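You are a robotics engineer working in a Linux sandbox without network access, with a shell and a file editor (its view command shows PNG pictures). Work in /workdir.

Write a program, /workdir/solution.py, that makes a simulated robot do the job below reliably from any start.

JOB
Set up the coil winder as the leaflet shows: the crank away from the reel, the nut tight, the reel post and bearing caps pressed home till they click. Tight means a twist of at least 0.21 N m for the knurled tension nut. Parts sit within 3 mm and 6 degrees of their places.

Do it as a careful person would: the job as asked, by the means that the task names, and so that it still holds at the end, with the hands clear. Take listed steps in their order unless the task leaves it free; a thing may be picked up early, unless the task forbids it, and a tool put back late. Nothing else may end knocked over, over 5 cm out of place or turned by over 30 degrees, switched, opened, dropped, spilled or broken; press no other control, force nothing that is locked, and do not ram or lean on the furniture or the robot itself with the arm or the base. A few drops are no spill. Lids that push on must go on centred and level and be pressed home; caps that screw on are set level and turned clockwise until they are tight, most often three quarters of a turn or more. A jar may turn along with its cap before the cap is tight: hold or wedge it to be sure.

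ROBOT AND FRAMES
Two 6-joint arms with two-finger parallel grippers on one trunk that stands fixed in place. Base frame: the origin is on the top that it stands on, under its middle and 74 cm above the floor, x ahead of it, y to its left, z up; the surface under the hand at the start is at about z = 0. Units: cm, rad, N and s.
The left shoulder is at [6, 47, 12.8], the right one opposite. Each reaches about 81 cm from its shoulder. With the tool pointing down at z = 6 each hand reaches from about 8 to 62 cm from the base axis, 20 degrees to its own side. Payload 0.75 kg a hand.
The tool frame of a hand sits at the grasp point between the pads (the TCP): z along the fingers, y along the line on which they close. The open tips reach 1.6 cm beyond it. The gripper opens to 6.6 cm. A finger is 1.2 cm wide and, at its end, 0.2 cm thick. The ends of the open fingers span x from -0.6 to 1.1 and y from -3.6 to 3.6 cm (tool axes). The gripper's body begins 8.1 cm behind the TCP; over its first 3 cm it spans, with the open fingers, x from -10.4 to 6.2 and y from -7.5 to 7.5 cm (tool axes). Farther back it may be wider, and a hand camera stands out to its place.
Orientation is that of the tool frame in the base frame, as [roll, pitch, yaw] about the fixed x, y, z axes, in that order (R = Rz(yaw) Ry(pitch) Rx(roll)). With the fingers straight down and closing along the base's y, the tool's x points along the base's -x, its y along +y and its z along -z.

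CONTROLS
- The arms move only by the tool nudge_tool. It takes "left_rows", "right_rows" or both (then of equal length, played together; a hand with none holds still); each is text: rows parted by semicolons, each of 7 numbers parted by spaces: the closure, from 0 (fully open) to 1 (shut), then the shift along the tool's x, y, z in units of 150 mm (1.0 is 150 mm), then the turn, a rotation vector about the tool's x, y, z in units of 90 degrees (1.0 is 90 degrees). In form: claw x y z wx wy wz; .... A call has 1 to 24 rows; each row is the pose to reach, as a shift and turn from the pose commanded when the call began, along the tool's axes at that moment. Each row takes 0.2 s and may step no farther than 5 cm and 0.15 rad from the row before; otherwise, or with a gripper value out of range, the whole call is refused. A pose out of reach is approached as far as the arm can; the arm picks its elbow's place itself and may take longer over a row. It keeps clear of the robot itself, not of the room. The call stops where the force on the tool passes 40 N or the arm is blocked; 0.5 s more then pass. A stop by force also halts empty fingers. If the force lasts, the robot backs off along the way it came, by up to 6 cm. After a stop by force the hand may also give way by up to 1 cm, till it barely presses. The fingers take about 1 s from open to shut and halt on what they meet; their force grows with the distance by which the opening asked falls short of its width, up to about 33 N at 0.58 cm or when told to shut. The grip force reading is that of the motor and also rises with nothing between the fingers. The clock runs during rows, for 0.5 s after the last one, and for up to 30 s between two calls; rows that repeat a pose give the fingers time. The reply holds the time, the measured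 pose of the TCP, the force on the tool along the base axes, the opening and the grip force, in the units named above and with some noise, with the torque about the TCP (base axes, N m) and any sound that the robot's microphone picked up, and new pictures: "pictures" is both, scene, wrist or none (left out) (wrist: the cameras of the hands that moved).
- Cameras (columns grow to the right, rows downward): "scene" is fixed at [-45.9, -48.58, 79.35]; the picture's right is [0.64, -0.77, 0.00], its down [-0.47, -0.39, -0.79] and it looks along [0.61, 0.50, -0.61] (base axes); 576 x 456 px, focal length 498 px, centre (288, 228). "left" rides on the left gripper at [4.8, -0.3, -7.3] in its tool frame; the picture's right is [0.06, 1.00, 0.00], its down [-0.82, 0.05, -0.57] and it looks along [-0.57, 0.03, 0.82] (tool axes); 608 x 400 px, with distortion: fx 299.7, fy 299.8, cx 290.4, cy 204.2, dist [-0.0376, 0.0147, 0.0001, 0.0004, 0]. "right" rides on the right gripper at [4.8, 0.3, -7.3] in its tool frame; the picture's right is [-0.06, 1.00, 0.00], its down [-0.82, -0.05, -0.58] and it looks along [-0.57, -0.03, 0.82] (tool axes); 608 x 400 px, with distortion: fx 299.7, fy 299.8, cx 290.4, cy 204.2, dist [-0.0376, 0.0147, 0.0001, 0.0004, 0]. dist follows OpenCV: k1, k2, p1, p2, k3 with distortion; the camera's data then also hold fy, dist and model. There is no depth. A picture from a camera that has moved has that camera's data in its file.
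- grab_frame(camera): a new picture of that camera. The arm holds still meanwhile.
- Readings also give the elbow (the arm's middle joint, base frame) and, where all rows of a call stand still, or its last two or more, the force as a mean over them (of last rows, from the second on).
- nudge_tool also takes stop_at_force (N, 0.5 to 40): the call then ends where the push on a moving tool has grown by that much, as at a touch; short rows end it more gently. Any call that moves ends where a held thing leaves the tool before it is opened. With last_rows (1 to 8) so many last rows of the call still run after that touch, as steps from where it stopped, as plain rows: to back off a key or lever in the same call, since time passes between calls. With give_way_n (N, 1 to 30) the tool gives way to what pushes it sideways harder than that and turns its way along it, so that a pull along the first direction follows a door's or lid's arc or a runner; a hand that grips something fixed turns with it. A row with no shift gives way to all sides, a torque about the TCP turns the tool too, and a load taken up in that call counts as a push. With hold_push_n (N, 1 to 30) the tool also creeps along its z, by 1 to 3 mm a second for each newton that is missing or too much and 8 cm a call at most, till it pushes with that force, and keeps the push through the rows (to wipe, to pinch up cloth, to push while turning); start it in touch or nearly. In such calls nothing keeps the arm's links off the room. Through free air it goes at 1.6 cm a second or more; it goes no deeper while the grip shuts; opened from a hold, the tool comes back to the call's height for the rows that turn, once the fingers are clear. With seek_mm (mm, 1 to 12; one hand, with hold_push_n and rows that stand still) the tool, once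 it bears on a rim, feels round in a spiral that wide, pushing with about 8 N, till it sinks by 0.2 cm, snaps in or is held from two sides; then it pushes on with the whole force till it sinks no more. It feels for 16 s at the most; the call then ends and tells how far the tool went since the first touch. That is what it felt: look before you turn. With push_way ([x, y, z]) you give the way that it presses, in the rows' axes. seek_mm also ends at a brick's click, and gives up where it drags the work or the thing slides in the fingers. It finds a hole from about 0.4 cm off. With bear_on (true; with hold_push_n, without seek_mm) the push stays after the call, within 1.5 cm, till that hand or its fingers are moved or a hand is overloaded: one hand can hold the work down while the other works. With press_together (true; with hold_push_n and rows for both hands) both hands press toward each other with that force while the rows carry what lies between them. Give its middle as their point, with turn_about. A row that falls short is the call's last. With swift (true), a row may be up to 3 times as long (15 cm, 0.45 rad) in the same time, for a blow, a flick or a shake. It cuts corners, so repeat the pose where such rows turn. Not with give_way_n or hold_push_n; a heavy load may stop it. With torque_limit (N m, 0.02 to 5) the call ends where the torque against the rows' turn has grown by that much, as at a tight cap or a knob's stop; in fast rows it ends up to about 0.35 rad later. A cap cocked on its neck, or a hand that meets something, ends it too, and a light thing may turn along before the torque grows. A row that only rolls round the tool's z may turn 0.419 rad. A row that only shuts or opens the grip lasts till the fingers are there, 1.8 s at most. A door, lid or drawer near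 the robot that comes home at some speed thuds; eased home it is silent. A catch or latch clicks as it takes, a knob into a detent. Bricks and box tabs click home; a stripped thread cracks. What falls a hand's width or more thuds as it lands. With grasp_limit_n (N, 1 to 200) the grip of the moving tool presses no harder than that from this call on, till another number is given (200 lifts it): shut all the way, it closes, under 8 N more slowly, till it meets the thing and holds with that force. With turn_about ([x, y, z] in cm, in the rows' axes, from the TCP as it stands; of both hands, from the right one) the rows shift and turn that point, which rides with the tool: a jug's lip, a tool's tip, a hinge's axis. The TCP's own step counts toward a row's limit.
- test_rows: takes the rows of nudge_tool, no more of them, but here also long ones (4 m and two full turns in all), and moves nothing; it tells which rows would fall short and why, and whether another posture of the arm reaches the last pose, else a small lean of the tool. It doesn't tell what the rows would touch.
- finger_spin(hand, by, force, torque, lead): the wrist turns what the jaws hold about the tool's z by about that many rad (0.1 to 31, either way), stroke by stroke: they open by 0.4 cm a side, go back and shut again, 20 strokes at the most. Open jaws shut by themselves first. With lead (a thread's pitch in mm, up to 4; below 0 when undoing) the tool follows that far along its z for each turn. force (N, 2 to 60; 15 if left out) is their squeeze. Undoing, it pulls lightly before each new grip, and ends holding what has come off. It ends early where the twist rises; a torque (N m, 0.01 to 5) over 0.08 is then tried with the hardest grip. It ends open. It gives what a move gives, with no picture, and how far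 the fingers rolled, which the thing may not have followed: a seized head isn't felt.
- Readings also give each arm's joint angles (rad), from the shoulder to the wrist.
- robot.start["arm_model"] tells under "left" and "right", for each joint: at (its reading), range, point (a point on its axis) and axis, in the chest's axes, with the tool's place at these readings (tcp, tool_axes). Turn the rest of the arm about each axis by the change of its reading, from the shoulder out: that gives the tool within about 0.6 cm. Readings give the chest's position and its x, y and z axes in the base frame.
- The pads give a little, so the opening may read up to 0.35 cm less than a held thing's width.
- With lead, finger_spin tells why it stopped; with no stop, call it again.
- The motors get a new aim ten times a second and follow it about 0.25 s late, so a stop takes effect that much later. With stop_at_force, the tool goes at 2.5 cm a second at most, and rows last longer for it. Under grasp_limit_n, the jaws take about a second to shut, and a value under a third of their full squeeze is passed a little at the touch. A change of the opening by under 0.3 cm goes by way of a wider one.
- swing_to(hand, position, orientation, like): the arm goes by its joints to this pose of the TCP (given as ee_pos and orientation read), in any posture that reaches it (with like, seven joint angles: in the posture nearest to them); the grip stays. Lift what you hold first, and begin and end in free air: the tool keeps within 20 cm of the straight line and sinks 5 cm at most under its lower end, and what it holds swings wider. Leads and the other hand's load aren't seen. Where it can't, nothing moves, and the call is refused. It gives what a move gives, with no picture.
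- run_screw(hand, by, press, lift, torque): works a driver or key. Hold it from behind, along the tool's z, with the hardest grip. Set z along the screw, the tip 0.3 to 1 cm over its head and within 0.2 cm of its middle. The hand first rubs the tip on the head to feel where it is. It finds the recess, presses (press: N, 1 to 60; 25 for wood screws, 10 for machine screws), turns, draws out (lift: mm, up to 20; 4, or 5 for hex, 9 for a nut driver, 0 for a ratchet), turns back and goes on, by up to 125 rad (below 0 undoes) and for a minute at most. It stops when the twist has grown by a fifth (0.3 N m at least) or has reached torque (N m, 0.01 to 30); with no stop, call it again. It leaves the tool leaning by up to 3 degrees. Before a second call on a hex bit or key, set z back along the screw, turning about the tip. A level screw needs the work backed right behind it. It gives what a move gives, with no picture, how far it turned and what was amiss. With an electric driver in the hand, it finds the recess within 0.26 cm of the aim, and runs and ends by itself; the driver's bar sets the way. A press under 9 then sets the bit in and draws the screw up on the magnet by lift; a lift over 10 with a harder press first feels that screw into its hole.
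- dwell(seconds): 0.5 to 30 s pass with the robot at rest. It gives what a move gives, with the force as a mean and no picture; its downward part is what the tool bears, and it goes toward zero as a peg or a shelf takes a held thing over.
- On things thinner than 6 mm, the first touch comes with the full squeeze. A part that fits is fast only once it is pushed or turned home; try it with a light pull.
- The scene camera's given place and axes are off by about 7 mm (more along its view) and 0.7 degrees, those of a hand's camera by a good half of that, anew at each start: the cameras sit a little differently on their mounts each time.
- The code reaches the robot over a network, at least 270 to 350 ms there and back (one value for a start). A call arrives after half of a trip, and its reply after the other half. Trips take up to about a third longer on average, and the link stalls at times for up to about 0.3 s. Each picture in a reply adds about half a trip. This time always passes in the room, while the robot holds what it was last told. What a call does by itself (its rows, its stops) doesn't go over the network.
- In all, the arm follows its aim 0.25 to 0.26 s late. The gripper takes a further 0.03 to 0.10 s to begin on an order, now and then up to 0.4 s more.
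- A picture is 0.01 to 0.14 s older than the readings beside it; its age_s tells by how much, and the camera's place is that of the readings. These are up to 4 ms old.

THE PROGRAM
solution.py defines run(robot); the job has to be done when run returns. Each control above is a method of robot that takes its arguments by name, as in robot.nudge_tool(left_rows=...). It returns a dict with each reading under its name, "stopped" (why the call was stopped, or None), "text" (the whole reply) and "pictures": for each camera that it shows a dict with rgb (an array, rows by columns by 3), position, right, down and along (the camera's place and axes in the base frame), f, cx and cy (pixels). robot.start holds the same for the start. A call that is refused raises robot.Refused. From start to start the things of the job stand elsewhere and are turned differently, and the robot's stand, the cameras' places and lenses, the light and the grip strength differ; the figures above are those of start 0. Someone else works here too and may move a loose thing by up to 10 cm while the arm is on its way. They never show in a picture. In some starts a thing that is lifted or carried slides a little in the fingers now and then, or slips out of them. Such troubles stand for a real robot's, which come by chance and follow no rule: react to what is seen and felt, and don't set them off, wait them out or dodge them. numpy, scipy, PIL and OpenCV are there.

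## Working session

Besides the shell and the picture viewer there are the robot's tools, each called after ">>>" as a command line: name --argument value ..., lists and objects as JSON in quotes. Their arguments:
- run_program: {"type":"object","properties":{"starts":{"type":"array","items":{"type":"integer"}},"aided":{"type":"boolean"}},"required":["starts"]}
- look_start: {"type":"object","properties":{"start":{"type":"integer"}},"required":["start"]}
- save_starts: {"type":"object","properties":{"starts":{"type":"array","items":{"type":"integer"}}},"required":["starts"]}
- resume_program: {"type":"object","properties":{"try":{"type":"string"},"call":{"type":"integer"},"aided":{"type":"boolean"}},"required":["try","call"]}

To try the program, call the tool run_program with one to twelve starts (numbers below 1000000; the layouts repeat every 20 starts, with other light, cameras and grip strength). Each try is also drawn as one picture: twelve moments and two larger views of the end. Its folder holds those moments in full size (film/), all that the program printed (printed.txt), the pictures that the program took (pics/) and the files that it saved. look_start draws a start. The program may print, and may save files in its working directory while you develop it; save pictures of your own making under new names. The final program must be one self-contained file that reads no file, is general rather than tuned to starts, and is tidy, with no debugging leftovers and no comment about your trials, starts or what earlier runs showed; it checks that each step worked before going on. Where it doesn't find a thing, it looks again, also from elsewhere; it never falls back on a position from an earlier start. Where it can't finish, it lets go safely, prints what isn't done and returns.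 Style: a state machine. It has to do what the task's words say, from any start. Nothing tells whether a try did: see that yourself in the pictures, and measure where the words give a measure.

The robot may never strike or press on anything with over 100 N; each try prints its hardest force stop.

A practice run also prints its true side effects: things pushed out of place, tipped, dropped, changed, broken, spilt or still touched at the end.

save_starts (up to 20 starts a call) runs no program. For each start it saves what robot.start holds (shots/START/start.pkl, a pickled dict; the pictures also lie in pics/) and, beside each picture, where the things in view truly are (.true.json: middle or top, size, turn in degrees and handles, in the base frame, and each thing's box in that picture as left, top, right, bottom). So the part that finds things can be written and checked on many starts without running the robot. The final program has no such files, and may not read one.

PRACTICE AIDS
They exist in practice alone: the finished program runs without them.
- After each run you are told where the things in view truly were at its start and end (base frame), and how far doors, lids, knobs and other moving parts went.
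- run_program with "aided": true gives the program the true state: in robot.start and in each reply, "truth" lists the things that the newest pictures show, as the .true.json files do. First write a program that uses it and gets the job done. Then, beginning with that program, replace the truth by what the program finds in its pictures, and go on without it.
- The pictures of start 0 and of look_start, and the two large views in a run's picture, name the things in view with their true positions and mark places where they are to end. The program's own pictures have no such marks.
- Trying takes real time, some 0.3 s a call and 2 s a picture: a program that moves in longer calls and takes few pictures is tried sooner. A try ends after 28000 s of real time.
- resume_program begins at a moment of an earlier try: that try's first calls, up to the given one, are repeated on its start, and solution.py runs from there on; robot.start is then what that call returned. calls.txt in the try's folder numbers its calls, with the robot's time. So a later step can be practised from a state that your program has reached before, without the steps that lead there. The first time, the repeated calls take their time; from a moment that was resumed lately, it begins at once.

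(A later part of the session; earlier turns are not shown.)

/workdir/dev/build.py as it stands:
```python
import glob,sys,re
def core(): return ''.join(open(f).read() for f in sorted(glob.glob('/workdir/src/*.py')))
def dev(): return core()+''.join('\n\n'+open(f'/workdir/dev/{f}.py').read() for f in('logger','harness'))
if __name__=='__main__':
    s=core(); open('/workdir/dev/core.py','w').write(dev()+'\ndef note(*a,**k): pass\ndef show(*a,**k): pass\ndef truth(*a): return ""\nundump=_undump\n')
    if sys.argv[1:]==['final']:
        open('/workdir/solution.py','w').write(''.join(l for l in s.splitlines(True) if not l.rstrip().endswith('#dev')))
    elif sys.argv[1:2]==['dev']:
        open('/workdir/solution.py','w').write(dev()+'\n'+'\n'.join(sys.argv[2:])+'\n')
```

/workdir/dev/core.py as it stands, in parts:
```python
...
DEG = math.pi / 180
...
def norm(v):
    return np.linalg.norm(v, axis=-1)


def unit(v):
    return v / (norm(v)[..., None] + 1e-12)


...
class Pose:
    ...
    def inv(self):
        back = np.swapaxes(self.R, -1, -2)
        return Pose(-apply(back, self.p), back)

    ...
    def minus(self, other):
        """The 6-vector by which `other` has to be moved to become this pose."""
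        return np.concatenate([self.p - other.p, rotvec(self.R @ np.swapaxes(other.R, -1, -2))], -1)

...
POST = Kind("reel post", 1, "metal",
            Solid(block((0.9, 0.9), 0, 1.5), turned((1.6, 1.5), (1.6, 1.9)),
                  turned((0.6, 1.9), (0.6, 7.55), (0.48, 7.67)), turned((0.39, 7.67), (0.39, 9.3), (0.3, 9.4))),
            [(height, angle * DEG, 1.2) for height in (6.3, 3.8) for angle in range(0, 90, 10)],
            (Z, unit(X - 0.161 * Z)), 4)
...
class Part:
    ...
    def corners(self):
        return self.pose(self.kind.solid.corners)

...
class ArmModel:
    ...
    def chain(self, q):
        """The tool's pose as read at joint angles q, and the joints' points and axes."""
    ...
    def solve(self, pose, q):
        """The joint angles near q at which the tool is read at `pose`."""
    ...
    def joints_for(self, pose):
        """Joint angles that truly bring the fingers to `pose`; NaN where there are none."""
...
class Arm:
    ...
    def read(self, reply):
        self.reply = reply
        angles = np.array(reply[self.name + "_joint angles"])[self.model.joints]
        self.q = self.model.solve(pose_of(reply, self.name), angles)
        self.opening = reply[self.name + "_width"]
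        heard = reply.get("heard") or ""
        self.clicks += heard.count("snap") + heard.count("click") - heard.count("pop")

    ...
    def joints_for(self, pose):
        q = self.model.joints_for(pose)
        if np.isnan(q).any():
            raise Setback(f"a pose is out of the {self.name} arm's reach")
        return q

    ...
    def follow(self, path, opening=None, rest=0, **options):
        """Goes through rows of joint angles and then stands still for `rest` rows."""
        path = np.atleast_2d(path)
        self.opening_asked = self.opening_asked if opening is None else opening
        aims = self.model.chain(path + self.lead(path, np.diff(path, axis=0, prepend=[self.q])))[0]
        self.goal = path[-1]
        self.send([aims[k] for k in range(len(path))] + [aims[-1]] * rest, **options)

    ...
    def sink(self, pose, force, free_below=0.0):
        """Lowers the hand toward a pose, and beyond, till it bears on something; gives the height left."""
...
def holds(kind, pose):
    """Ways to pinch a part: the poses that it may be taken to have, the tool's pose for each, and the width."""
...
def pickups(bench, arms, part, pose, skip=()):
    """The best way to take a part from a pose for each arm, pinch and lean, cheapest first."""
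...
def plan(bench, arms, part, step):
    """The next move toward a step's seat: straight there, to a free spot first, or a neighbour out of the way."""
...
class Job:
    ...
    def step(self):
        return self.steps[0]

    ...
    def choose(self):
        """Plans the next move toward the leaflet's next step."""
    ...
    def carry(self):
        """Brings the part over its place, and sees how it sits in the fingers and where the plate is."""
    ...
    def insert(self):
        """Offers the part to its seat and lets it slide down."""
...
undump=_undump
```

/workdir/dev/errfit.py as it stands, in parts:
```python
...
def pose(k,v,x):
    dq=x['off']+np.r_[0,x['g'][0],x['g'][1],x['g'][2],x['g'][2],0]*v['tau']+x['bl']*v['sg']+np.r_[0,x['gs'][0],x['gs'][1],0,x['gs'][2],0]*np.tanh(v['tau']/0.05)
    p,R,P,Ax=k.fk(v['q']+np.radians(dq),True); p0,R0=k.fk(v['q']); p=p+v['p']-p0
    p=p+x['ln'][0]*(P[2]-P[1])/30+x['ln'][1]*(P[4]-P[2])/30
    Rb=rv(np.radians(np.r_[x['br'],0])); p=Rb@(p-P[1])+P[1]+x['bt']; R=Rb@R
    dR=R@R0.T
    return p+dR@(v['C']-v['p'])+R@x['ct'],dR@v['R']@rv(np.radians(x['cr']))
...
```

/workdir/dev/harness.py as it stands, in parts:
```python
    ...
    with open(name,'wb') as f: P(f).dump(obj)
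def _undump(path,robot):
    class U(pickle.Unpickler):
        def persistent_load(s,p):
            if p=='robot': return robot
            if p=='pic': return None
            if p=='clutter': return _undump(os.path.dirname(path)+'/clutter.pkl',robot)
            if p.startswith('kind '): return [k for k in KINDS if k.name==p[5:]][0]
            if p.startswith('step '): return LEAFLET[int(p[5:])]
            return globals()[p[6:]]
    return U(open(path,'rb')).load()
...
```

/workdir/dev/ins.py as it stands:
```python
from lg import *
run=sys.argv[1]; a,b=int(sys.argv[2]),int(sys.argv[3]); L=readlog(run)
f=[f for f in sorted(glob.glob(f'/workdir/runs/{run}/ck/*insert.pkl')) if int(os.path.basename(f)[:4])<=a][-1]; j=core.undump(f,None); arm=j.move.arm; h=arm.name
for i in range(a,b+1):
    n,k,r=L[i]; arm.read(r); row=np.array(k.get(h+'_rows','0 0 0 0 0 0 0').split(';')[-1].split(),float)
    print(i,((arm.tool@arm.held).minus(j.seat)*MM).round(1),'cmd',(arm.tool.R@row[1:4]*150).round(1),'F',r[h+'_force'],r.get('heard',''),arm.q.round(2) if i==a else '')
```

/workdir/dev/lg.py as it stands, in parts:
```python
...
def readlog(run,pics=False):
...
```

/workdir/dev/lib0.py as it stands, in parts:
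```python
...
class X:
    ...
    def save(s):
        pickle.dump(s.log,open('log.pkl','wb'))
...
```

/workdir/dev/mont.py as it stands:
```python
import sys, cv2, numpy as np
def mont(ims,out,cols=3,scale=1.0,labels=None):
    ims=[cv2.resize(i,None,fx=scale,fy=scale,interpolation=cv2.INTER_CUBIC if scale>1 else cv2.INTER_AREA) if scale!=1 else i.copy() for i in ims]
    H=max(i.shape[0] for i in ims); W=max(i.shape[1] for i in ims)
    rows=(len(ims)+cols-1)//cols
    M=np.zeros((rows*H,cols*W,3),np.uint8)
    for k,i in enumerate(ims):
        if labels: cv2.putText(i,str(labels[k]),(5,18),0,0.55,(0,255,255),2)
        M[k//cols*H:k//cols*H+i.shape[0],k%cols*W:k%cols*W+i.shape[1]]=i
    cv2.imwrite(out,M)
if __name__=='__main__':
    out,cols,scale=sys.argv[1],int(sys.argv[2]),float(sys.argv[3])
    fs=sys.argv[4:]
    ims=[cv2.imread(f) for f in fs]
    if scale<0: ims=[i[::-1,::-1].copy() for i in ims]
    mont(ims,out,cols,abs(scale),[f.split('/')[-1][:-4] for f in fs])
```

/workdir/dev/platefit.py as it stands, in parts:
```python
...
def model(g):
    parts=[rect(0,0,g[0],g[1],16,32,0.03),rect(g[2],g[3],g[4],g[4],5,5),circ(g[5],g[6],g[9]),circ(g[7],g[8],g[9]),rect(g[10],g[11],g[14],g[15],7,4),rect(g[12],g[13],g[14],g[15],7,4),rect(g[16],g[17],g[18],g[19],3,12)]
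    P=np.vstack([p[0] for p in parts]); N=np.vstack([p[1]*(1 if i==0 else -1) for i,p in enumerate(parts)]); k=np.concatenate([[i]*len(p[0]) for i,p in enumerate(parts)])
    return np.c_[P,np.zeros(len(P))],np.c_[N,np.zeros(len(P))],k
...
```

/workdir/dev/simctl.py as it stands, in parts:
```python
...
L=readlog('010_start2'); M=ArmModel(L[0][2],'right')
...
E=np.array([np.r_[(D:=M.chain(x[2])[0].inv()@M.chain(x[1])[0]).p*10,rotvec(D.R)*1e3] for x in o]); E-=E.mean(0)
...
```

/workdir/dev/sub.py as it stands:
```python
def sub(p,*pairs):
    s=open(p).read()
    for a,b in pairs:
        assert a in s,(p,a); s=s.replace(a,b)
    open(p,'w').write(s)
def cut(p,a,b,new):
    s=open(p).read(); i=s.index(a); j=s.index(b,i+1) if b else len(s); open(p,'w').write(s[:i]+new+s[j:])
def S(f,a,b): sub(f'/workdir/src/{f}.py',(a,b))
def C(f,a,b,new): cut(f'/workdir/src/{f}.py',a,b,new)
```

View /workdir/v/m.jpg

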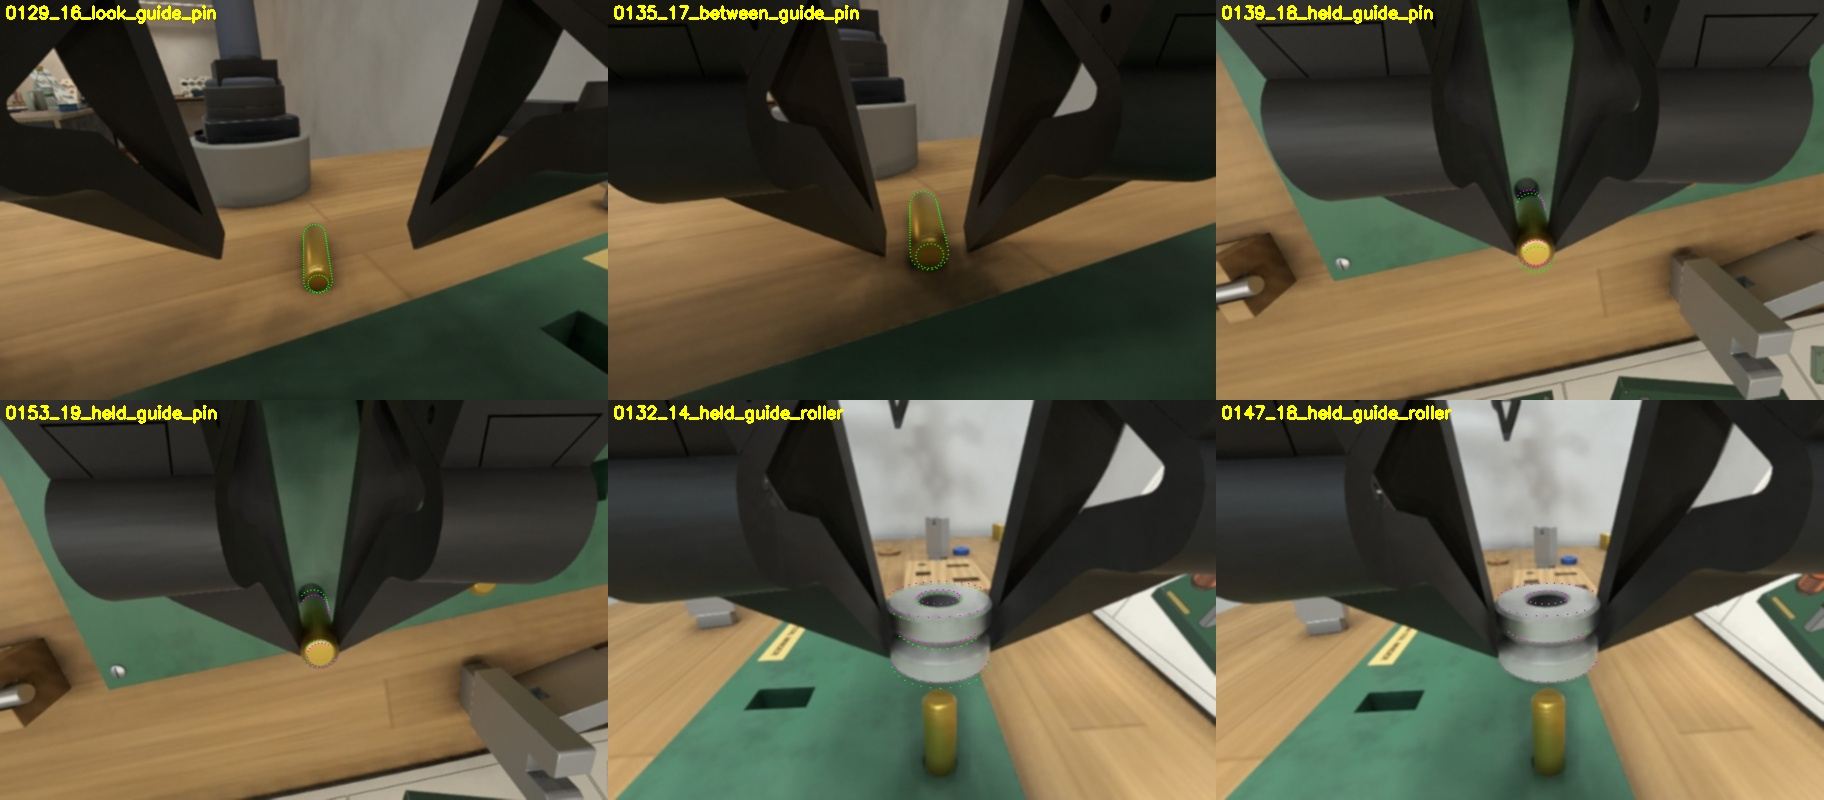

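```bash
cd /workdir && cat > dev/t.py <<'E'
from lg import *
for run in ('023_start6','023_start13'):
    f=sorted(glob.glob(f'/workdir/runs/{run}/ck/*carry.pkl'))[-1]
    j=core.undump(f,None); a=j.move.arm; m=a.model
    t=j.move.target@a.held.inv()+(j.step.depth+1.8)*Z
    s=m.solve
    def sv(p,q):
        r=s(p,q); print('seed',q,'->',r, m.chain(q)[0].minus(p)); return r
    m.solve=sv; print(m.joints_for(t), m.limits.T, m.home)
E
./py dev/t.py
```

```text
seed [[-0.868  0.208  1.9   -0.7    0.616  1.188]] -> [[ 0.869  0.225  1.895 -2.433 -0.608  1.942]] [[ -0.174 -82.      0.496   0.05   -0.001  -3.11 ]]
[nan nan nan nan nan nan] [[-3.054 -1.815  0.035 -3.054 -1.833 -3.054]
 [ 3.054  1.222  3.107  3.054  2.199  3.054]] [ 0.001 -0.065  1.73  -0.002  1.491 -0.003]
seed [[-1.392  0.634  1.37   0.976  1.314  1.204]] -> [[ 1.392  0.645  1.365  2.164 -1.311  1.943]] [[ -0.047 -92.591   0.417  -0.023   0.001   0.367]]
[nan nan nan nan nan nan] [[-3.054 -1.815  0.035 -3.054 -1.833 -3.054]
 [ 3.054  1.222  3.107  3.054  2.199  3.054]] [ 0.001 -0.066  1.73   0.001  1.49   0.002]
```

```bash
cd /workdir && cat > /tmp/e.py <<'E'
import sys; sys.path.insert(0,'dev')
from sub import *
S('e_model','''        self.shoulder = self.points[1]
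''','''        self.shoulder = self.points[1]
        self.signs = np.array([1, 1, 1, 1, 1, 1] if hand == "left" else [-1, 1, 1, -1, 1, -1])
''')
S('e_model','self.solve(pose, seed) -','self.solve(pose, seed * self.signs) -')
C('f_arm','        felt, followed, start = [0.0','            felt.append','''        felt, followed, start = [0.0, self.twist_felt], 0.0, self.q[5]
        while sorted(felt)[-2] < torque and len(felt) < 50 and abs(self.q[5]) < self.model.limits[5, 1] - 0.15:
            if abs(self.q[5] - start) > (0.1 if max(felt[-2:]) < 0.3 * torque else 0.5):
                break
            step = np.clip(100 * (1.1 * torque - felt[-1]) / self.STIFFNESS[5] + 0.7 * followed, 0.002, 0.05)
            before = self.q[5]
            self.follow(self.goal - self.side * step * np.eye(6)[5], rest=2)
            followed = self.side * (before - self.q[5])
''')
E
python3 /tmp/e.py; python3 dev/build.py; ./py dev/t.py | grep seed; ./n 023_start4 150 362 "has" | head -70
```

```text
152 318s check 0.80 76 [0.07 0.03 -0.76 0.34 -0.45 0.1] T[0.09 0.49 0.] y-161.0 t0
156 336s foot [0.71, 0.7, 0.56, 0.39, 0.39, 0.43, 0.38, 0.34, 0.41] [-22.8, -22.8, -16.5, 6.7, 20.2, 37.8, 39.9, -39.9, -31.7] 98
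156 336s == plan reel post left -1.18 1.20 2.80 lean 0.02 0.00 True [28.77 8.55 0.9]
157 344s look 0.77 209 [0.78 0.07 0.01 0.01 0.01 0.] T[-0.9 0.33 0.23] y-22.0 t0
163 351s between 0.69 202 [0.45 -0.13 0.03 -0. 0.02 0.] T[-0.9 0.33 0.23] y-22.0 t0
165 354s closed 1.10 32.30 [0.37 -1.67 -0.99 -0.33 -0.04 -0.05]
167 360s expected T[-0.69 1.92 1.38] y-89.0 t0 lean 0.17 [0. -0. -1.] 1.09
167 360s held [0.39 0.36 0.37 0.3 0.66 0.68 0.75 0.75 0.6 0.62 0.49 0.51 0.45 0.45 0.42 0.39 0.38 0.41 0.33 0.29] [0.39 0.25 -0.09 -0.1 0.32 -0.02]
167 360s plate 0.94 83 [0.15 -0.67 0. 0. -0. 0.02]
171 364s settled [0.25 0.33 0.39 0.13 0.08 0.09]
174 368s sunk 1.40 [0.34 -1.55 13.98 -0.35 -0.12 0.03] [0.5, -1.7, 11.7] 0
177 375s sunk 1.42 [0.32 -1.05 14.16 -0.4 -0.32 0.08] [-4.5, 10.3, 8.4] 0
180 382s sunk 1.44 [0.95 -3.05 14.37 -1.02 -0.54 -0.22] [-5.5, 9.3, 8.0] 0
183 386s expected T[-0.81 3.36 0.98] y-87.0 t6 lean 0.20 [-0. -0. -1.] 1.09
183 386s held [0.33 0.3 0.33 0.4 0.38 0.35 0.48 0.48 0.34 0.35 0.43 0.46 0.46 0.41 0.38 0.41 0.4 0.41 0.39 0.37] [1.51 -0.14 -0.44 0.24 0.08 -0.03]
183 386s plate 1.00 82 [-0.19 -0.68 0. 0. -0. 0.03]
187 391s settled [0.36 -0.24 0.46 0.01 -0.02 -0.05]
189 393s sunk 1.43 [1.12 -1.11 14.34 -0.31 -0.28 0.01] [1.0, -1.9, 9.4] 0
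192 400s sunk 1.43 [0.01 -0.2 14.35 -0.5 -0.29 0.] [-4.8, 9.3, 2.6] 0
195 407s sunk 1.39 [1.08 -2.05 13.94 -1.17 -0.62 0.04] [-0.4, 4.3, 7.9] 0
198 414s sunk 1.31 [1.63 -4.33 13.14 -1.44 -0.72 -0.01] [-2.9, 8.2, 8.5] 0
204 425s SETBACK insert the reel post did not go into its seat
206 429s expected T[-1.13 5.83 3.56] y-96.0 t25 lean 1.04 [0.01 -0.02 -1.] 1.11
206 429s held [0.23 0.29 0.31 0.34 0.34 0.3 0.43 0.43 0.3 0.29 0.23 0.25 0.26 0.23 0.24 0.25 0.25 0.28 0.25 0.31] [0.06 -0.59 0.03 0.07 0.18 0.01]
212 436s set down -0.51
220 463s foot [0.46, 0.37, 0.35, 0.37, 0.4, 0.35, 0.34, 0.37, 0.44] [-3.8, 1.1, 9.7, 25.3, 35.0, -43.6, -36.2, -21.8, -5.2] 92
220 463s == plan reel post left -1.17 1.20 2.80 lean 0.00 0.00 True [28.77 8.55 0.9]
222 482s look 0.33 204 [-0.46 -0.3 -0. -0. -0. 0.] T[-7.37 -30.81 -35.97] y19.0 t99
222 482s lose reel post [13.58 -0.29 4.7]
232 528s examined reel post 0.61 reel post 0.53 [12.78 -3.42 1.13]
236 549s foot [0.64, 0.73, 0.76, 0.77, 0.76, 0.67, 0.41, 0.28, 0.58] [28.1, 19.6, 19.6, 19.6, 16.4, 14.9, 9.0, 4.0, -2.6] 119
236 549s lose reel post [12.9 -3.42 1.15]
245 595s examined reel post 0.52 reel post 0.55 [12.83 -3.41 1.13]
249 615s foot [0.58, 0.72, 0.75, 0.73, 0.76, 0.66, 0.34, 0.31, 0.49] [28.1, 19.4, 19.3, 19.4, 16.0, 13.6, 4.4, 3.9, -2.8] 141
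249 615s lose reel post [12.89 -3.41 1.19]
283 727s lose reel post [55.08 54.56 1.13]
337 905s lose reel post [56.78 59.16 1.13]
362 987s lose reel post [55.96 54.6 1.13]Traceback (most recent call last):
  File "/workdir/dev/t.py", line 9, in <module>
    m.solve=sv; print(m.joints_for(t), m.limits.T, m.home)
                      ~~~~~~~~~~~~^^^
  File "/workdir/dev/core.py", line 669, in joints_for
    q[near] = wrap(self.solve(pose, seed * self.signs) - self.errors[:6])
                                           ^^^^^^^^^^
AttributeError: 'ArmModel' object has no attribute 'signs'
```

```bash
cd /workdir && cat > sk <<'E'
#!/bin/sh
# sk RUNPREFIX : insertions that needed more than one sink
for d in /workdir/runs/$1*; do printf "%s " ${d##*start}; grep -h "== plan\|sunk\|settled" $d/notes.txt | awk '{ if ($3=="==") { if (n>1) printf "%s; ", s; s=$1" "$6":"; n=0 } else if ($3=="sunk") {s=s" "$4; n++} else s=s" |" } END { if (n>1) printf "%s", s }'; echo; done
E
chmod +x sk; ./sk 023; cat > dev/up.py <<'E'
E
sed -i 's/^def _undump(path,robot):/def _undump(path,robot):\n    o=_undump0(path,robot)\n    for a in getattr(o,"arms",[]):\n        a.model.__dict__.setdefault("signs",np.array([a.side,1,1,a.side,1,a.side])); a.__dict__.setdefault("tried",[]); o.bench.__dict__.setdefault("phantoms",[])\n    return o\ndef _undump0(path,robot):/' dev/harness.py; python3 dev/build.py; ./py dev/ins.py 023_start4 167 198
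```

```text
1 279 tension: | 0.38 0.37 0.33 0.31; 
11 68 pin: | 1.57 1.61 1.54 | 1.59 1.56 1.48 1.48; 135 pin: | 1.56 0.09; 
12 404 upright: | 1.37 -0.01; 
13 127 pin: | 1.82 1.85 1.81
14 
15 190 brake: | 4.87 4.86 4.83 4.81 | 5.62 4.90 4.89 4.87; 
16 216 wire: | 0.42 0.42 0.41 0.39; 
17 
18 154 post: | 1.44 1.41 -0.07; 215 wire: | 6.37 0.81 0.04; 
4 156 post: | 1.40 1.42 1.44 | 1.43 1.43 1.39 1.31; 
6 
9 
167 [-0.   2.6 32.7  0.2 -0.  -0.1] cmd [-333.6    1.3   15.9] F [-5.4, 9.1, -1.6]  [ 1.06  0.35  1.48 -0.06  1.3  -0.15]
168 [ 0.4  2.  27.5  0.3  0.1  0. ] cmd [-1.8  0.3 -9.8] F [0.3, 0.2, 3.3]  
169 [-0.4  0.5 23.9 -0.1  0.1  0.1] cmd [-0.5 -0.9 -4. ] F [-0.2, 0.3, 2.7]  
170 [ 1.6  1.3 18.9  0.2 -0.3  0.2] cmd [ 0.7  0.1 -3.4] F [-1.4, 2.7, 1.5]  
171 [ 0.1  0.5 17.9  0.1  0.1  0.1] cmd [-0.7 -2.  -0.1] F [-2.8, 5.7, 0.3]  
172 [ 0.2 -1.5 15.2 -0.2 -0.1  0. ] cmd [-0.7  1.1 -6. ] F [-0.1, -1.2, 2.3]  
173 [ 0.2 -1.6 14.  -0.2 -0.1  0. ] cmd [ 0.2  0.2 -2.7] F [0.7, -2.0, 9.6]  
174 [ 0.5 -2.  14.  -0.3 -0.1  0. ] cmd [-0.1 -0.  -1.2] F [0.5, -1.7, 11.7]  
175 [ 0.8 -3.9 14.3 -0.5 -0.1 -0.3] cmd [ 0.7 -1.8  7.1] F [-0.6, 2.5, 1.1]  
176 [ 0.6 -3.8 14.3 -0.3  0.  -0.4] cmd [ 0.2 -1.7  0.3] F [-2.6, 5.2, 1.6]  
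177 [ 1.4 -5.  14.1 -0.4 -0.3 -0.3] cmd [-0.3  0.1 -7.1] F [-4.5, 10.3, 8.4]  
178 [ 1.8 -7.7 14.  -0.7 -0.3 -0.7] cmd [ 0.2 -0.6  4.6] F [1.4, -0.4, 4.3]  
179 [ 1.7 -7.8 14.  -0.7 -0.3 -0.7] cmd [ 0.3 -2.4  0. ] F [-2.2, 4.9, 3.4]  
180 [  3.  -11.3  14.3  -1.   -0.5  -0.9] cmd [ 0.7 -2.  -6.4] F [-5.5, 9.3, 8.0]  
181 [  2.7 -12.4  14.5  -1.   -0.5  -0.9] cmd [ 1.4 -2.9 12.6] F [-4.0, 7.9, -3.1]  
182 [  1.4 -11.8  24.2  -0.6  -0.2  -0.9] cmd [ 2.  -1.  21.9] F [1.8, -1.9, -8.5]  
183 [-1.1  1.  29.   0.2  0.1 -0.2] cmd [-2.3 16.9  0.1] F [8.0, -12.8, -3.8]  
184 [ 0.1  1.1 27.3  0.2 -0.2 -0. ] cmd [ -1.7  -2.6 -13.5] F [-0.8, 3.5, 2.1]  
185 [-0.5 -0.4 24.3  0.  -0.3  0. ] cmd [-1.1 -1.  -4. ] F [1.3, 0.2, 3.5]  
186 [-0.3 -0.5 20.2  0.  -0.3 -0.1] cmd [ 0.2  0.1 -3.8] F [0.6, 0.0, 3.4]  
187 [-0.2 -0.8 17.5  0.  -0.3 -0.1] cmd [-0.3 -0.1 -2.7] F [0.6, 0.6, 4.0]  
188 [-0.2 -0.8 14.   0.  -0.3 -0. ] cmd [-0.4  0.1 -4.3] F [1.1, 0.5, 5.5]  
189 [ 0.9 -2.1 13.9 -0.3 -0.5 -0. ] cmd [-0.2 -0.1 -3.5] F [1.0, -1.9, 9.4]  
190 [ 0.6 -2.3 14.  -0.4 -0.5 -0.2] cmd [ 1.8 -1.3  6.8] F [-0.4, 0.9, 0.8]  
191 [ 0.7 -2.3 13.9 -0.4 -0.5 -0.1] cmd [-0.4 -0.   0.2] F [1.8, -4.5, 3.0]  
192 [ 0.7 -2.6 13.9 -0.5 -0.5 -0.1] cmd [ 0.7 -1.5 -4.8] F [-4.8, 9.3, 2.6]  
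193 [ 0.8 -3.2 13.8 -0.5 -0.5 -0.3] cmd [-1.   2.   2.4] F [-1.4, 2.3, 1.9]  
194 [ 0.8 -3.2 13.7 -0.5 -0.5 -0.1] cmd [-0.1 -0.6  0. ] F [1.7, -1.4, 5.4]  
195 [ 2.3 -6.1 13.4 -1.2 -0.9 -0.1] cmd [ 0.1 -0.6 -7.8] F [-0.4, 4.3, 7.9]  
196 [ 1.6 -5.9 13.4 -1.3 -0.8 -0.2] cmd [ 0.6 -0.6  5.1] F [-2.9, 6.8, 2.0]  
197 [ 1.7 -6.  13.3 -1.5 -0.8 -0.2] cmd [-0.9  0.4  0. ] F [2.5, -3.4, 7.3]  
198 [  3.6 -10.2  12.6  -1.4  -1.   -0.2] cmd [ 2.4 -3.6 -5.1] F [-2.9, 8.2, 8.5]  
```

```bash
cd /workdir && cat dev/simctl.py | head -50; cat > dev/sinkstat.py <<'E'
from lg import *
R=[]
for d in sorted(glob.glob('/workdir/runs/'+sys.argv[1]+'*')):
    run=os.path.basename(d); L=readlog(run)
    for f in sorted(glob.glob(d+'/ck/*insert.pkl')):
        n=int(os.path.basename(f)[:4]); j=core.undump(f,None); arm=j.move.arm
        if j.taps or n+6>=len(L): continue
        tool=j.seat@arm.held.inv(); w=unit((tool.p-arm.model.shoulder)*[1,1,0]); B=np.array([w,np.cross(Z,w),Z]); E=[]
        for i in range(n,n+7):
            arm.read(L[i][2]); E.append(B@((arm.tool@arm.held).p-j.seat.p)*10-[0,0,10*j.step.depth])
        if abs(E[4][2]-2.5)<5: R.append(E)
R=np.array(R); np.save('/tmp/sink.npy',R); print(len(R)); print(np.c_[R.mean(0),R.std(0)]); print(np.percentile(norm(R[:,:,:2]),[50,80,95],axis=0))
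E
./py dev/sinkstat.py 023;  ./py dev/sinkstat.py 019
```

```text
import sys; sys.path.insert(0,'dev')
from lg import *
L=readlog('010_start2'); M=ArmModel(L[0][2],'right')
o=pickle.load(open(rdir('010_start2')+'/fr.pkl','rb'))[:100]
E=np.array([np.r_[(D:=M.chain(x[2])[0].inv()@M.chain(x[1])[0]).p*10,rotvec(D.R)*1e3] for x in o]); E-=E.mean(0)
print('sd',E.std(0),'rho',(E[1:]*E[:-1]).mean(0)/E.var(0))
rng=np.random.default_rng(0)
for r_ in(36,48,56):
  az=62*DEG; P=Pose([6+r_*math.cos(az),-47+r_*math.sin(az),7],rot(az*Z)@TOOL_DOWN); q0=M.solve(P,o[0][1]); P,pts,ax=M.chain(q0)
  J=np.c_[np.cross(ax,P.p-pts),ax].T; Ji=np.linalg.inv(J); Jt=np.c_[np.cross(ax,P.p-3*Z-pts),ax].T
  half=np.array([1.8,2+.24*r_,8,3.4,3.5,2.3])*1e-3; sig=np.r_[[0.06]*3,[0.0028]*3]; rho=0.8; N=1500
  def trial(gain,scale,k,steps):
    H=half*(1+0.15*rng.normal(size=(N,6))); mid=rng.normal(size=(N,6))*[.3,3,2.5,.5,1,.3]*1e-3
    n=rng.normal(size=(N,6))*sig; z=sum(steps); goal=Ji@[0,0,z,0,0,0]; lean=np.tile(np.sign(-Ji[:,2]),(N,1)); lean[:,[0,3,5]]=rng.choice([-1,1],(N,3)); bias=np.zeros((N,6))
    cmd=goal+lean*half*k; q=cmd+n@Ji.T-mid-lean*H; act=cmd+n@Ji.T; entry=np.full((N,6),np.nan)
    for s in list(steps)[:-1]+[steps[-1]+0.5]:
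        bias+=gain*(goal-q); z-=s; goal=Ji@[0,0,z,0,0,0]
        lean=np.clip((goal-q)/scale,-1,1) if scale>0 else np.clip(lean+(goal-q)/-scale,-1,1)
        new=goal+lean*half*k+bias
        for f in(.5,1):
            n=rho*n+np.sqrt(1-rho**2)*rng.normal(size=(N,6))*sig; a=cmd+(new-cmd)*f+n@Ji.T
            for g in np.linspace(.125,1,8):
                c=act+(a-act)*g-mid; q=np.clip(q,c-H,c+H); x=q@Jt.T; m=(x[:,2]<0)&np.isnan(entry[:,0]); entry[m]=x[m]
            act=a
        cmd=new
    e=norm(entry[:,:2])*10; return np.nanpercentile(e,[50,90,99]).round(2),np.nanpercentile(norm(entry[:,3:5])/DEG,90).round(2)
  for steps in([.3],[.3,.3,.3],[.3,.2,.2,.2,.2]):
    res=[(trial(g,sc,k,steps),g,sc,k) for g in(0,.25,.5) for sc in(.001,.003,.008,-.003) for k in(.6,.8,1)]
    res.sort(key=lambda x:x[0][0][1]); print(r_,steps,res[0],res[1],res[2],'worst',res[-1])
96
[[-0.398  0.126 19.718  1.399  1.345  2.464]
 [-0.154  0.012 11.94   0.817  0.746  1.561]
 [-0.113  0.017  8.079  0.705  0.609  1.133]
 [-0.024  0.071  4.993  0.681  0.632  1.09 ]
 [ 0.001  0.042  2.48   0.57   0.58   1.173]
 [ 0.205  0.111 -1.465  0.65   0.471  3.882]
 [ 0.277  0.094 -5.518  0.714  0.413  3.523]]
[[1.584 0.878 0.786 0.743 0.655 0.595 0.48 ]
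 [2.465 1.415 1.199 1.035 1.039 0.919 0.823]
 [3.722 2.076 1.537 1.701 1.384 1.635 1.283]]
70
[[-0.418 -0.145 17.842  1.258  1.625  2.253]
 [-0.135  0.099 12.331  0.752  0.748  1.3  ]
 [ 0.126 -0.01   8.619  0.682  0.661  1.309]
 [-0.024 -0.032  5.113  0.612  0.573  1.145]
 [ 0.114  0.056  2.555  0.527  0.572  1.257]
 [ 0.137 -0.018 -2.001  0.577  0.593  2.434]
 [ 0.368 -0.027 -5.893  0.71   0.518  3.794]]
[[1.421 0.875 0.786 0.653 0.639 0.525 0.604]
 [2.587 1.3   1.114 1.036 0.943 1.013 0.974]
 [3.907 1.975 1.865 1.566 1.49  1.533 1.858]]
```

```bash
cd /workdir && W=200 ./n 023_start15 190 300 "has\|plate\|settled" | cut -c1-200 | head -40;  W=200 ./n 023_start11 68 160 "has\|plate\|settled"; python3 dev/mont.py v/m.jpg 3 0.5 runs/023_start15/dbg/*held_cork* runs/023_start11/dbg/00[789]*held*
```

```text
190 429s examined cork brake disc 0.65 cork brake disc 0.56 [35.08 38.87 0.39]
190 429s == plan cork brake disc left 0.09 4.40 6.00 lean 0.00 0.00 True [29.27 8.74 2.8]
191 436s look 0.64 126 [-0.5 0.56 -0.01 0. -0. 0.] T[-4.27 -1.3 0.08] y-82.0 t0
197 443s between 0.54 122 [-0.17 -0.02 -0.02 0. 0. 0.] T[-4.27 -1.3 0.08] y-82.0 t0
199 446s closed 4.25 33.50 [0. -0.16 -0.89 0.02 -0.09 -0.1]
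201 453s expected T[-4.75 -1.47 -0.1] y-120.0 t0 lean 0.26 [0. -0. -1.] 4.25
201 453s held [0.25 0.24 0.44 0.44 0.72 0.72 0.84 0.83 0.75 0.75 0.74 0.76 0.38 0.36 0.39 0.36 0.27 0.26 0.21 0.23] [-0.23 0.06 0.92 0.01 -0.16 -0.01]
212 466s sunk 4.87 [1.87 -2.39 48.67 -0.67 -0.29 -0.12] [-0.4, -1.2, 18.1] 0
215 473s sunk 4.86 [-0. -0.1 48.62 -0.13 -0.07 -0.12] [-1.3, 3.6, 16.0] 0
218 480s sunk 4.83 [-0. -0.2 48.29 0.07 0.05 0.05] [-2.9, 4.0, 20.4] 0
221 487s sunk 4.81 [-0.12 0.1 48.14 -0.3 -0.2 -0.02] [-1.3, 1.3, 20.3] 0
227 499s expected T[-5.98 0.6 2.84] y-132.0 t22 lean 0.17 [-0. 0. -1.] 4.13
227 499s held [0.17 0.12 0.16 0.13 0.25 0.24 0.31 0.31 0.19 0.22 0.23 0.23 0.08 0.08 0.21 0.13 0.17 0.15 0.15 0.14] [1.12 -0.69 -0.41 -0.06 0.12 0.02]
243 518s sunk 5.62 [1.42 -1.57 56.23 -0.92 -0.54 0.03] [1.5, -3.0, 8.2] 0
248 527s sunk 4.90 [-0.5 -0.26 48.98 -0.6 -0.19 -0.01] [1.7, -3.4, 15.0] 0
251 534s sunk 4.89 [-0.02 -0.12 48.91 -0.67 -0.5 0.04] [1.3, -4.0, 12.4] 0
254 541s sunk 4.87 [-0. -0.2 48.7 -0.58 -0.44 0.] [-6.3, 8.7, 10.1] 0
259 551s SETBACK insert the cork brake disc did not go into its seat
261 557s expected T[-4.08 -0.2 1.31] y-152.0 t22 lean 0.35 [-0. -0. -1.] 4.13
261 557s held [0.3 0.29 0.24 0.22 0.26 0.24 0.32 0.3 0.2 0.18 0.15 0.14 0.18 0.18 0.15 0.15 0.18 0.22 0.18 0.16] [1.03 0.52 -0.36 0.06 -0.15 -0.01]
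264 560s set down 0.74
267 565s == plan cork brake disc left 0.85 4.40 6.00 lean 0.00 0.00 True [29.27 8.74 2.8]
268 569s look 0.93 126 [-0.41 -1.94 0. -0. 0. -0.] T[-4.59 -1.06 -0.] y-152.0 t0
274 576s between 0.77 122 [-0.24 0.07 0. -0.01 0. 0.] T[-4.59 -1.06 -0.] y-152.0 t0
276 579s closed 4.06 32.80 [-2.98 -0.31 0.11 -0.19 0.13 -0.29]
278 585s expected T[-5.12 -1.84 1.1] y-151.0 t0 lean 0.23 [-0. -0. -1.] 4.06
278 585s held [0.3 0.31 0.36 0.35 0.76 0.76 0.89 0.89 0.78 0.77 0.4 0.4 0.41 0.41 0.4 0.4 0.26 0.21 0.19 0.18] [0. 0.06 -0.03 -0.05 -0.4 0.01]
296 607s sunk -0.09 [0.66 -0.54 -0.93 -0.24 -0.16 0.19] [1.4, -2.0, 14.6] 0
297 609s pressed [0.67 -0.5 -0.85 -0.2 -0.09 0.31] [-4.0, 8.7, 3.5] 0
68 178s check 0.80 64 [0.07 0.03 0.13 0.09 -0.47 0.09] T[2.76 -0.58 0.] y-59.0 t0
68 178s == plan guide pin left 0.74 1.20 2.80 lean 10.00 10.00 True [31.12 -5.34 0.8]
69 182s look 0.93 90 [0.29 0.16 0. -0. -0. 0.] T[1.7 -0.57 0.02] y80.0 t0
75 190s between 0.65 90 [0.07 -0.21 0.01 0. 0. -0.] T[1.7 -0.57 0.02] y80.0 t0
77 193s closed 1.08 30.20 [0.12 0.19 -0.55 0.07 0.09 0.18]
79 199s expected T[2.68 -0.81 0.02] y95.0 t0 lean 10.18 [0.09 -0.15 -0.98] 1.07
79 199s held [0.21 0.36 0.35 0.28 0.62 0.64 0.92 0.78 0.66 0.7 0.58 0.43 0.49 0.48 0.31 0.36 0.41 0.33 0.34 0.17] [0.15 0.02 -0.17 0.01 0.47 -0.02]
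85 206s sunk 1.57 [2.59 -2.33 15.68 -0.63 -0.57 0.12] [5.6, -11.6, 10.6] 0
88 213s sunk 1.61 [0.85 -2. 16.08 -0.56 -0.46 -0.03] [-1.1, 1.3, 10.1] 0
91 220s sunk 1.54 [2.61 -3.32 15.42 -1.26 -0.59 0.01] [3.9, -7.9, 13.6] 0
94 224s expected T[1.87 1.11 1.14] y93.0 t11 lean 9.61 [0.09 -0.14 -0.99] 1.07
94 224s held [0.25 0.21 0.53 0.54 0.55 0.51 0.66 0.57 0.3 0.26 0.4 0.41 0.4 0.5 0.39 0.45 0.42 0.47 0.47 0.35] [-0.99 0.56 -0.39 0.05 0.45 -0.]
101 232s sunk 1.59 [0.1 -1.41 15.92 -0.72 -0.11 0.01] [-1.9, 4.7, 2.8] 0
104 239s sunk 1.56 [0.46 -1.61 15.61 -0.82 -0.17 0.02] [3.4, -6.9, 6.7] 0
108 247s sunk 1.48 [3.21 -3.87 14.8 -1.39 -0.58 0.13] [7.5, -13.7, 11.7] 0
111 254s sunk 1.48 [1.44 -2.93 14.82 -1.3 -0.74 0.13] [0.8, -0.5, 10.3] 0
117 265s SETBACK insert the guide pin did not go into its seat
119 271s expected T[5.57 3.5 1.18] y18.0 t18 lean 10.62 [-0.12 -0.14 -0.98] 1.08
119 271s held [0.21 0.12 0.13 0.26 0.38 0.41 0.55 0.44 0.29 0.23 0.24 0.26 0.25 0.38 0.42 0.4 0.42 0.41 0.35 0.28] [-0.8 -0.43 -0.2 -0.06 0.16 0.01]
125 278s set down -0.07
128 283s == plan guide pin right -0.75 1.20 2.80 lean 0.00 0.00 True [31.12 -5.34 0.8]
130 294s look 0.23 90 [-0.19 -3.3 0. -0. -0. 0.] T[-3.81 -10.7 -17.] y-35.0 t90
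130 294s lose guide pin [14. 0. 2.3]
135 314s == plan guide pin left 3.09 1.20 2.80 lean 35.00 55.00 True [31.12 -5.34 0.8]
138 329s look 0.73 90 [-1.45 -0.73 -0. 0. -0. -0.09] T[3.81 -0.3 -0.02] y-35.0 t90
144 337s between 0.59 90 [0.61 0.4 0.01 -0. 0. 0.33] T[3.81 -0.3 -0.02] y-35.0 t90
146 340s closed 1.04 29.70 [0.51 -0.22 -0.78 0.16 0.09 0.16]
148 347s expected T[2.58 0.04 0.56] y-141.0 t179 lean 54.87 [0.82 -0.01 -0.58] 1.04
148 347s held [0.52 0.22 0.58 0.45 0.82 0.84 0.83 0.83 0.76 0.8 0.77 0.59 0.75 0.33 0.31 0.33 0.25 0.25 0.12 0.41] [0.84 -0.2 -1.3 0.04 0.58 0.05]
154 354s sunk 1.56 [0.45 -0.67 15.59 0.24 -0.62 -0.27] [-3.7, 2.3, 11.7] 0
158 362s sunk 0.09 [0.06 -0.26 0.87 0.3 -0.56 0.11] [-5.0, 3.9, 12.3] 0
159 364s pressed [0.45 0.15 1.01 0.54 -0.62 -0.58] [-2.8, 2.2, 9.5] 0
```

View /workdir/v/m.jpg

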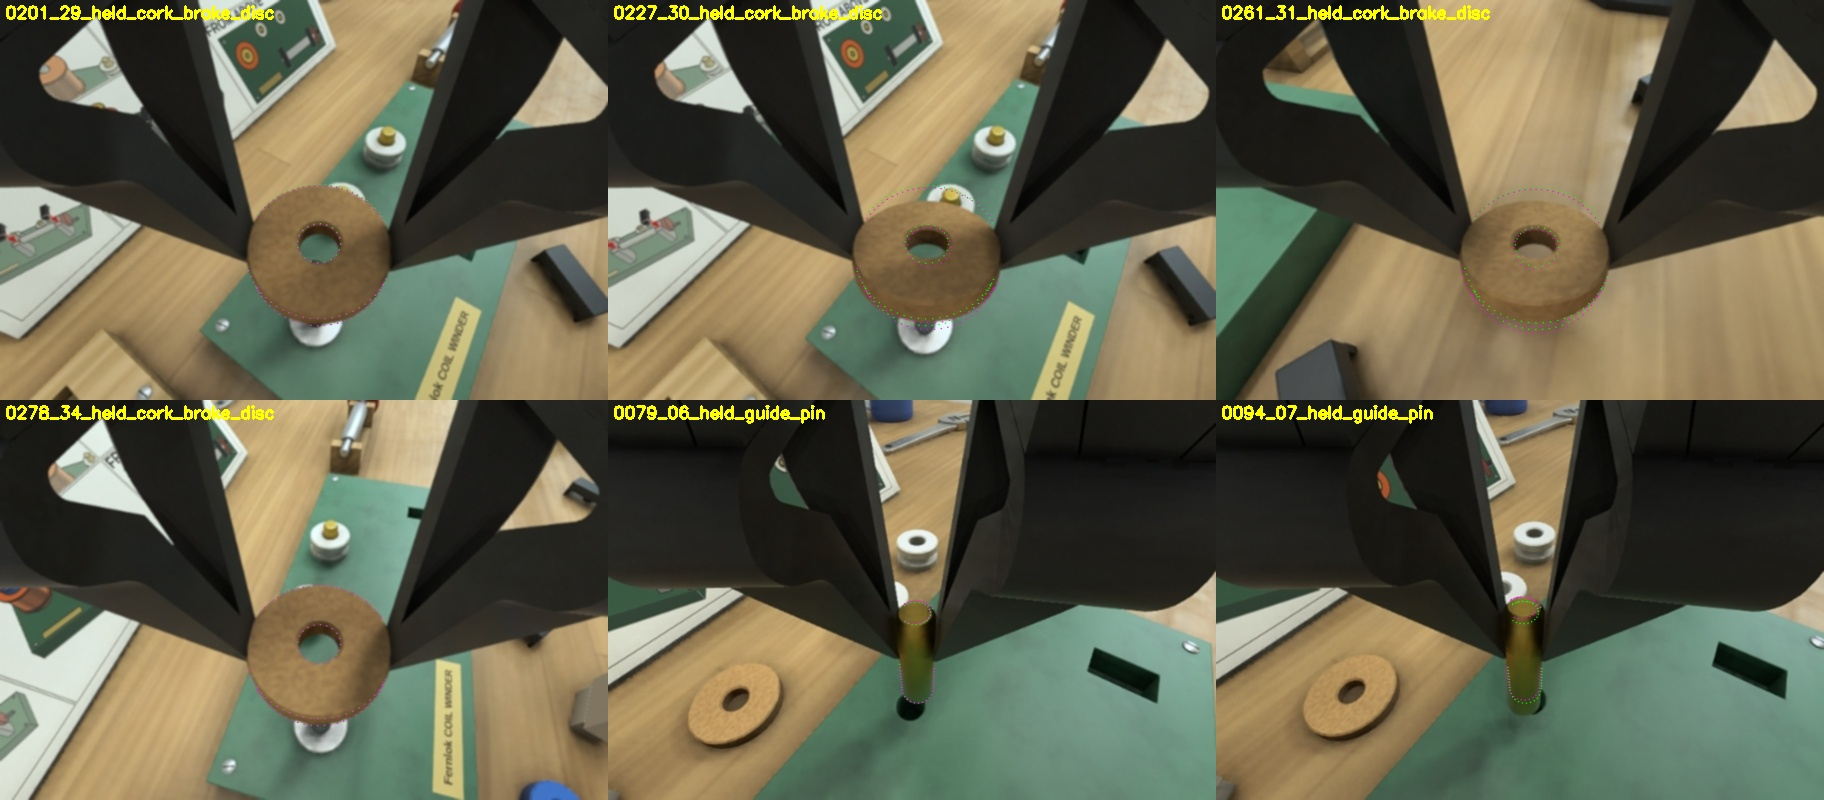

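```bash
cd /workdir && ./n 023_start17 150 362 "has" | head -24; cat > dev/t.py <<'E'
from lg import *
import time
for run,n in (('023_start4',232),('023_start17',0)):
    fs=sorted(glob.glob(f'/workdir/runs/{run}/ck/*choose.pkl'))
    for f in fs:
        j=core.undump(f,None)
        if j.bench.phantoms and j.step.kind is POST: break
    b=j.bench; p=[p for p in b.phantoms if p.kind is POST][0]; b.parts.append(p); print(f,p.middle,p.pose.R[:,2],p.pose.R[2],p.corners[:,2].min())
    t=time.time(); mv=pickups(b,j.arms,p,p.pose)
    print(len(list(holds(POST,p.pose))),[(m.arm.name[0],round(float(m.cost),1),round(180-(m.source@m.hold).tilt/DEG),round(180-m.hold.tilt/DEG)) for m in mv])
    m=plan(b,j.arms,p,j.step); print(m and (m.cost,m.to_seat,m.target.p,m.target.tilt),time.time()-t)
E
./py dev/t.py
```

```text
152 334s sunk -0.09 [-0.08 0.93 -0.85 0.31 -0.09 0.04] [-1.1, -1.8, 8.5] 0
153 336s pressed [-0.07 0.92 -0.87 0.26 -0.06 -0.02] [-2.5, -4.9, 4.8] 0
157 343s check 0.85 86 [0.24 0.83 -0.31 0.55 -0.7 -0.01] T[-0.65 -3.22 0.] y-149.0 t0
161 357s foot [0.58, 0.64, 0.51, 0.38, 0.42, 0.41, 0.46, 0.59, 0.58] [-26.3, -41.9, 3.0, 34.5, 29.9, 28.4, 25.6, 23.7, 23.6] 140
161 357s == plan winder upright right 50 4.00 5.60 lean 10.01 10.00 False [14. -9. 0.]
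162 363s look 0.73 229 [0.14 0.34 -0.01 -0. -0.01 -0.18] T[0.01 -4.62 0.02] y-89.0 t0
168 370s between 0.75 222 [0. -0.16 -0.01 -0.01 -0. 0.35] T[0.01 -4.62 0.02] y-89.0 t0
170 374s closed 3.93 33.30 [-0.21 -0.07 -1.13 0.06 0.01 -0.25]
173 383s expected T[-0.91 -3.23 -0.26] y70.0 t1 lean 9.39 [-0.06 -0.15 -0.99] 3.93
173 383s held [0.51 0.58 0.58 0.58 0.76 0.75 0.82 0.86 0.67 0.68 0.7 0.69 0.47 0.49 0.25 0.39 0.21 0.23 0.18 0.19] [-0.45 0.14 0.22 -0.16 -0.31 -0.16]
178 389s set down -0.03
186 411s foot [0.7, 0.69, 0.58, 0.35, 0.38, 0.43, 0.49, 0.66, 0.7] [-25.1, -25.1, -34.1, 37.8, 29.9, 27.5, 27.1, 23.8, 23.8] 156
186 411s lose reel post [41.61 -2.97 1.13]
192 440s examined reel post 0.63 reel post 0.63 [41.65 -2.95 1.13]
196 462s foot [0.75, 0.69, 0.42, 0.36, 0.43, 0.48, 0.49, 0.69, 0.71] [-25.0, -23.7, 8.4, 40.8, 29.2, 27.3, 27.2, 23.7, 23.6] 156
196 462s lose reel post [41.64 -2.99 1.15]
202 491s examined reel post 0.56 reel post 0.57 [41.64 -2.95 1.14]
207 515s foot [0.74, 0.73, 0.55, 0.37, 0.42, 0.49, 0.48, 0.76, 0.74] [-26.1, -23.8, 25.9, 41.7, 28.7, 27.0, 26.5, 23.7, 23.6] 143
207 515s lose reel post [41.64 -3. 1.14]
236 604s lose reel post [56.21 55.17 1.13]
318 869s lose reel post [56.11 55.22 1.13]
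343 949s lose reel post [56.33 59.47 1.13]
/workdir/runs/023_start4/ck/0236_choose.pkl [12.899 -3.415  1.153] [-0.011 -0.987 -0.159] [ 0.906 -0.392 -0.159] 0.02051156734469184
40 [('r', 1.4, 19, 80), ('l', 1.5, 10, 90), ('l', 3.7, 19, 80)]
None 1.5170354843139648
/workdir/runs/023_start17/ck/0186_choose.pkl [41.609 -2.967  1.13 ] [ 0.912  0.378 -0.158] [ 0.977  0.141 -0.158] -0.006332006907464827
40 [('r', 0.1, 11, 110), ('r', 0.1, 11, 110), ('r', 0.1, 2, 100), ('r', 0.2, 11, 110), ('r', 0.7, 26, 125), ('r', 0.7, 26, 125), ('r', 0.8, 2, 100), ('r', 0.8, 11, 110), ('r', 1.0, 26, 125), ('r', 1.8, 2, 100), ('r', 2.7, 26, 125), ('r', 3.1, 36, 135)]
None 1.0390286445617676
```

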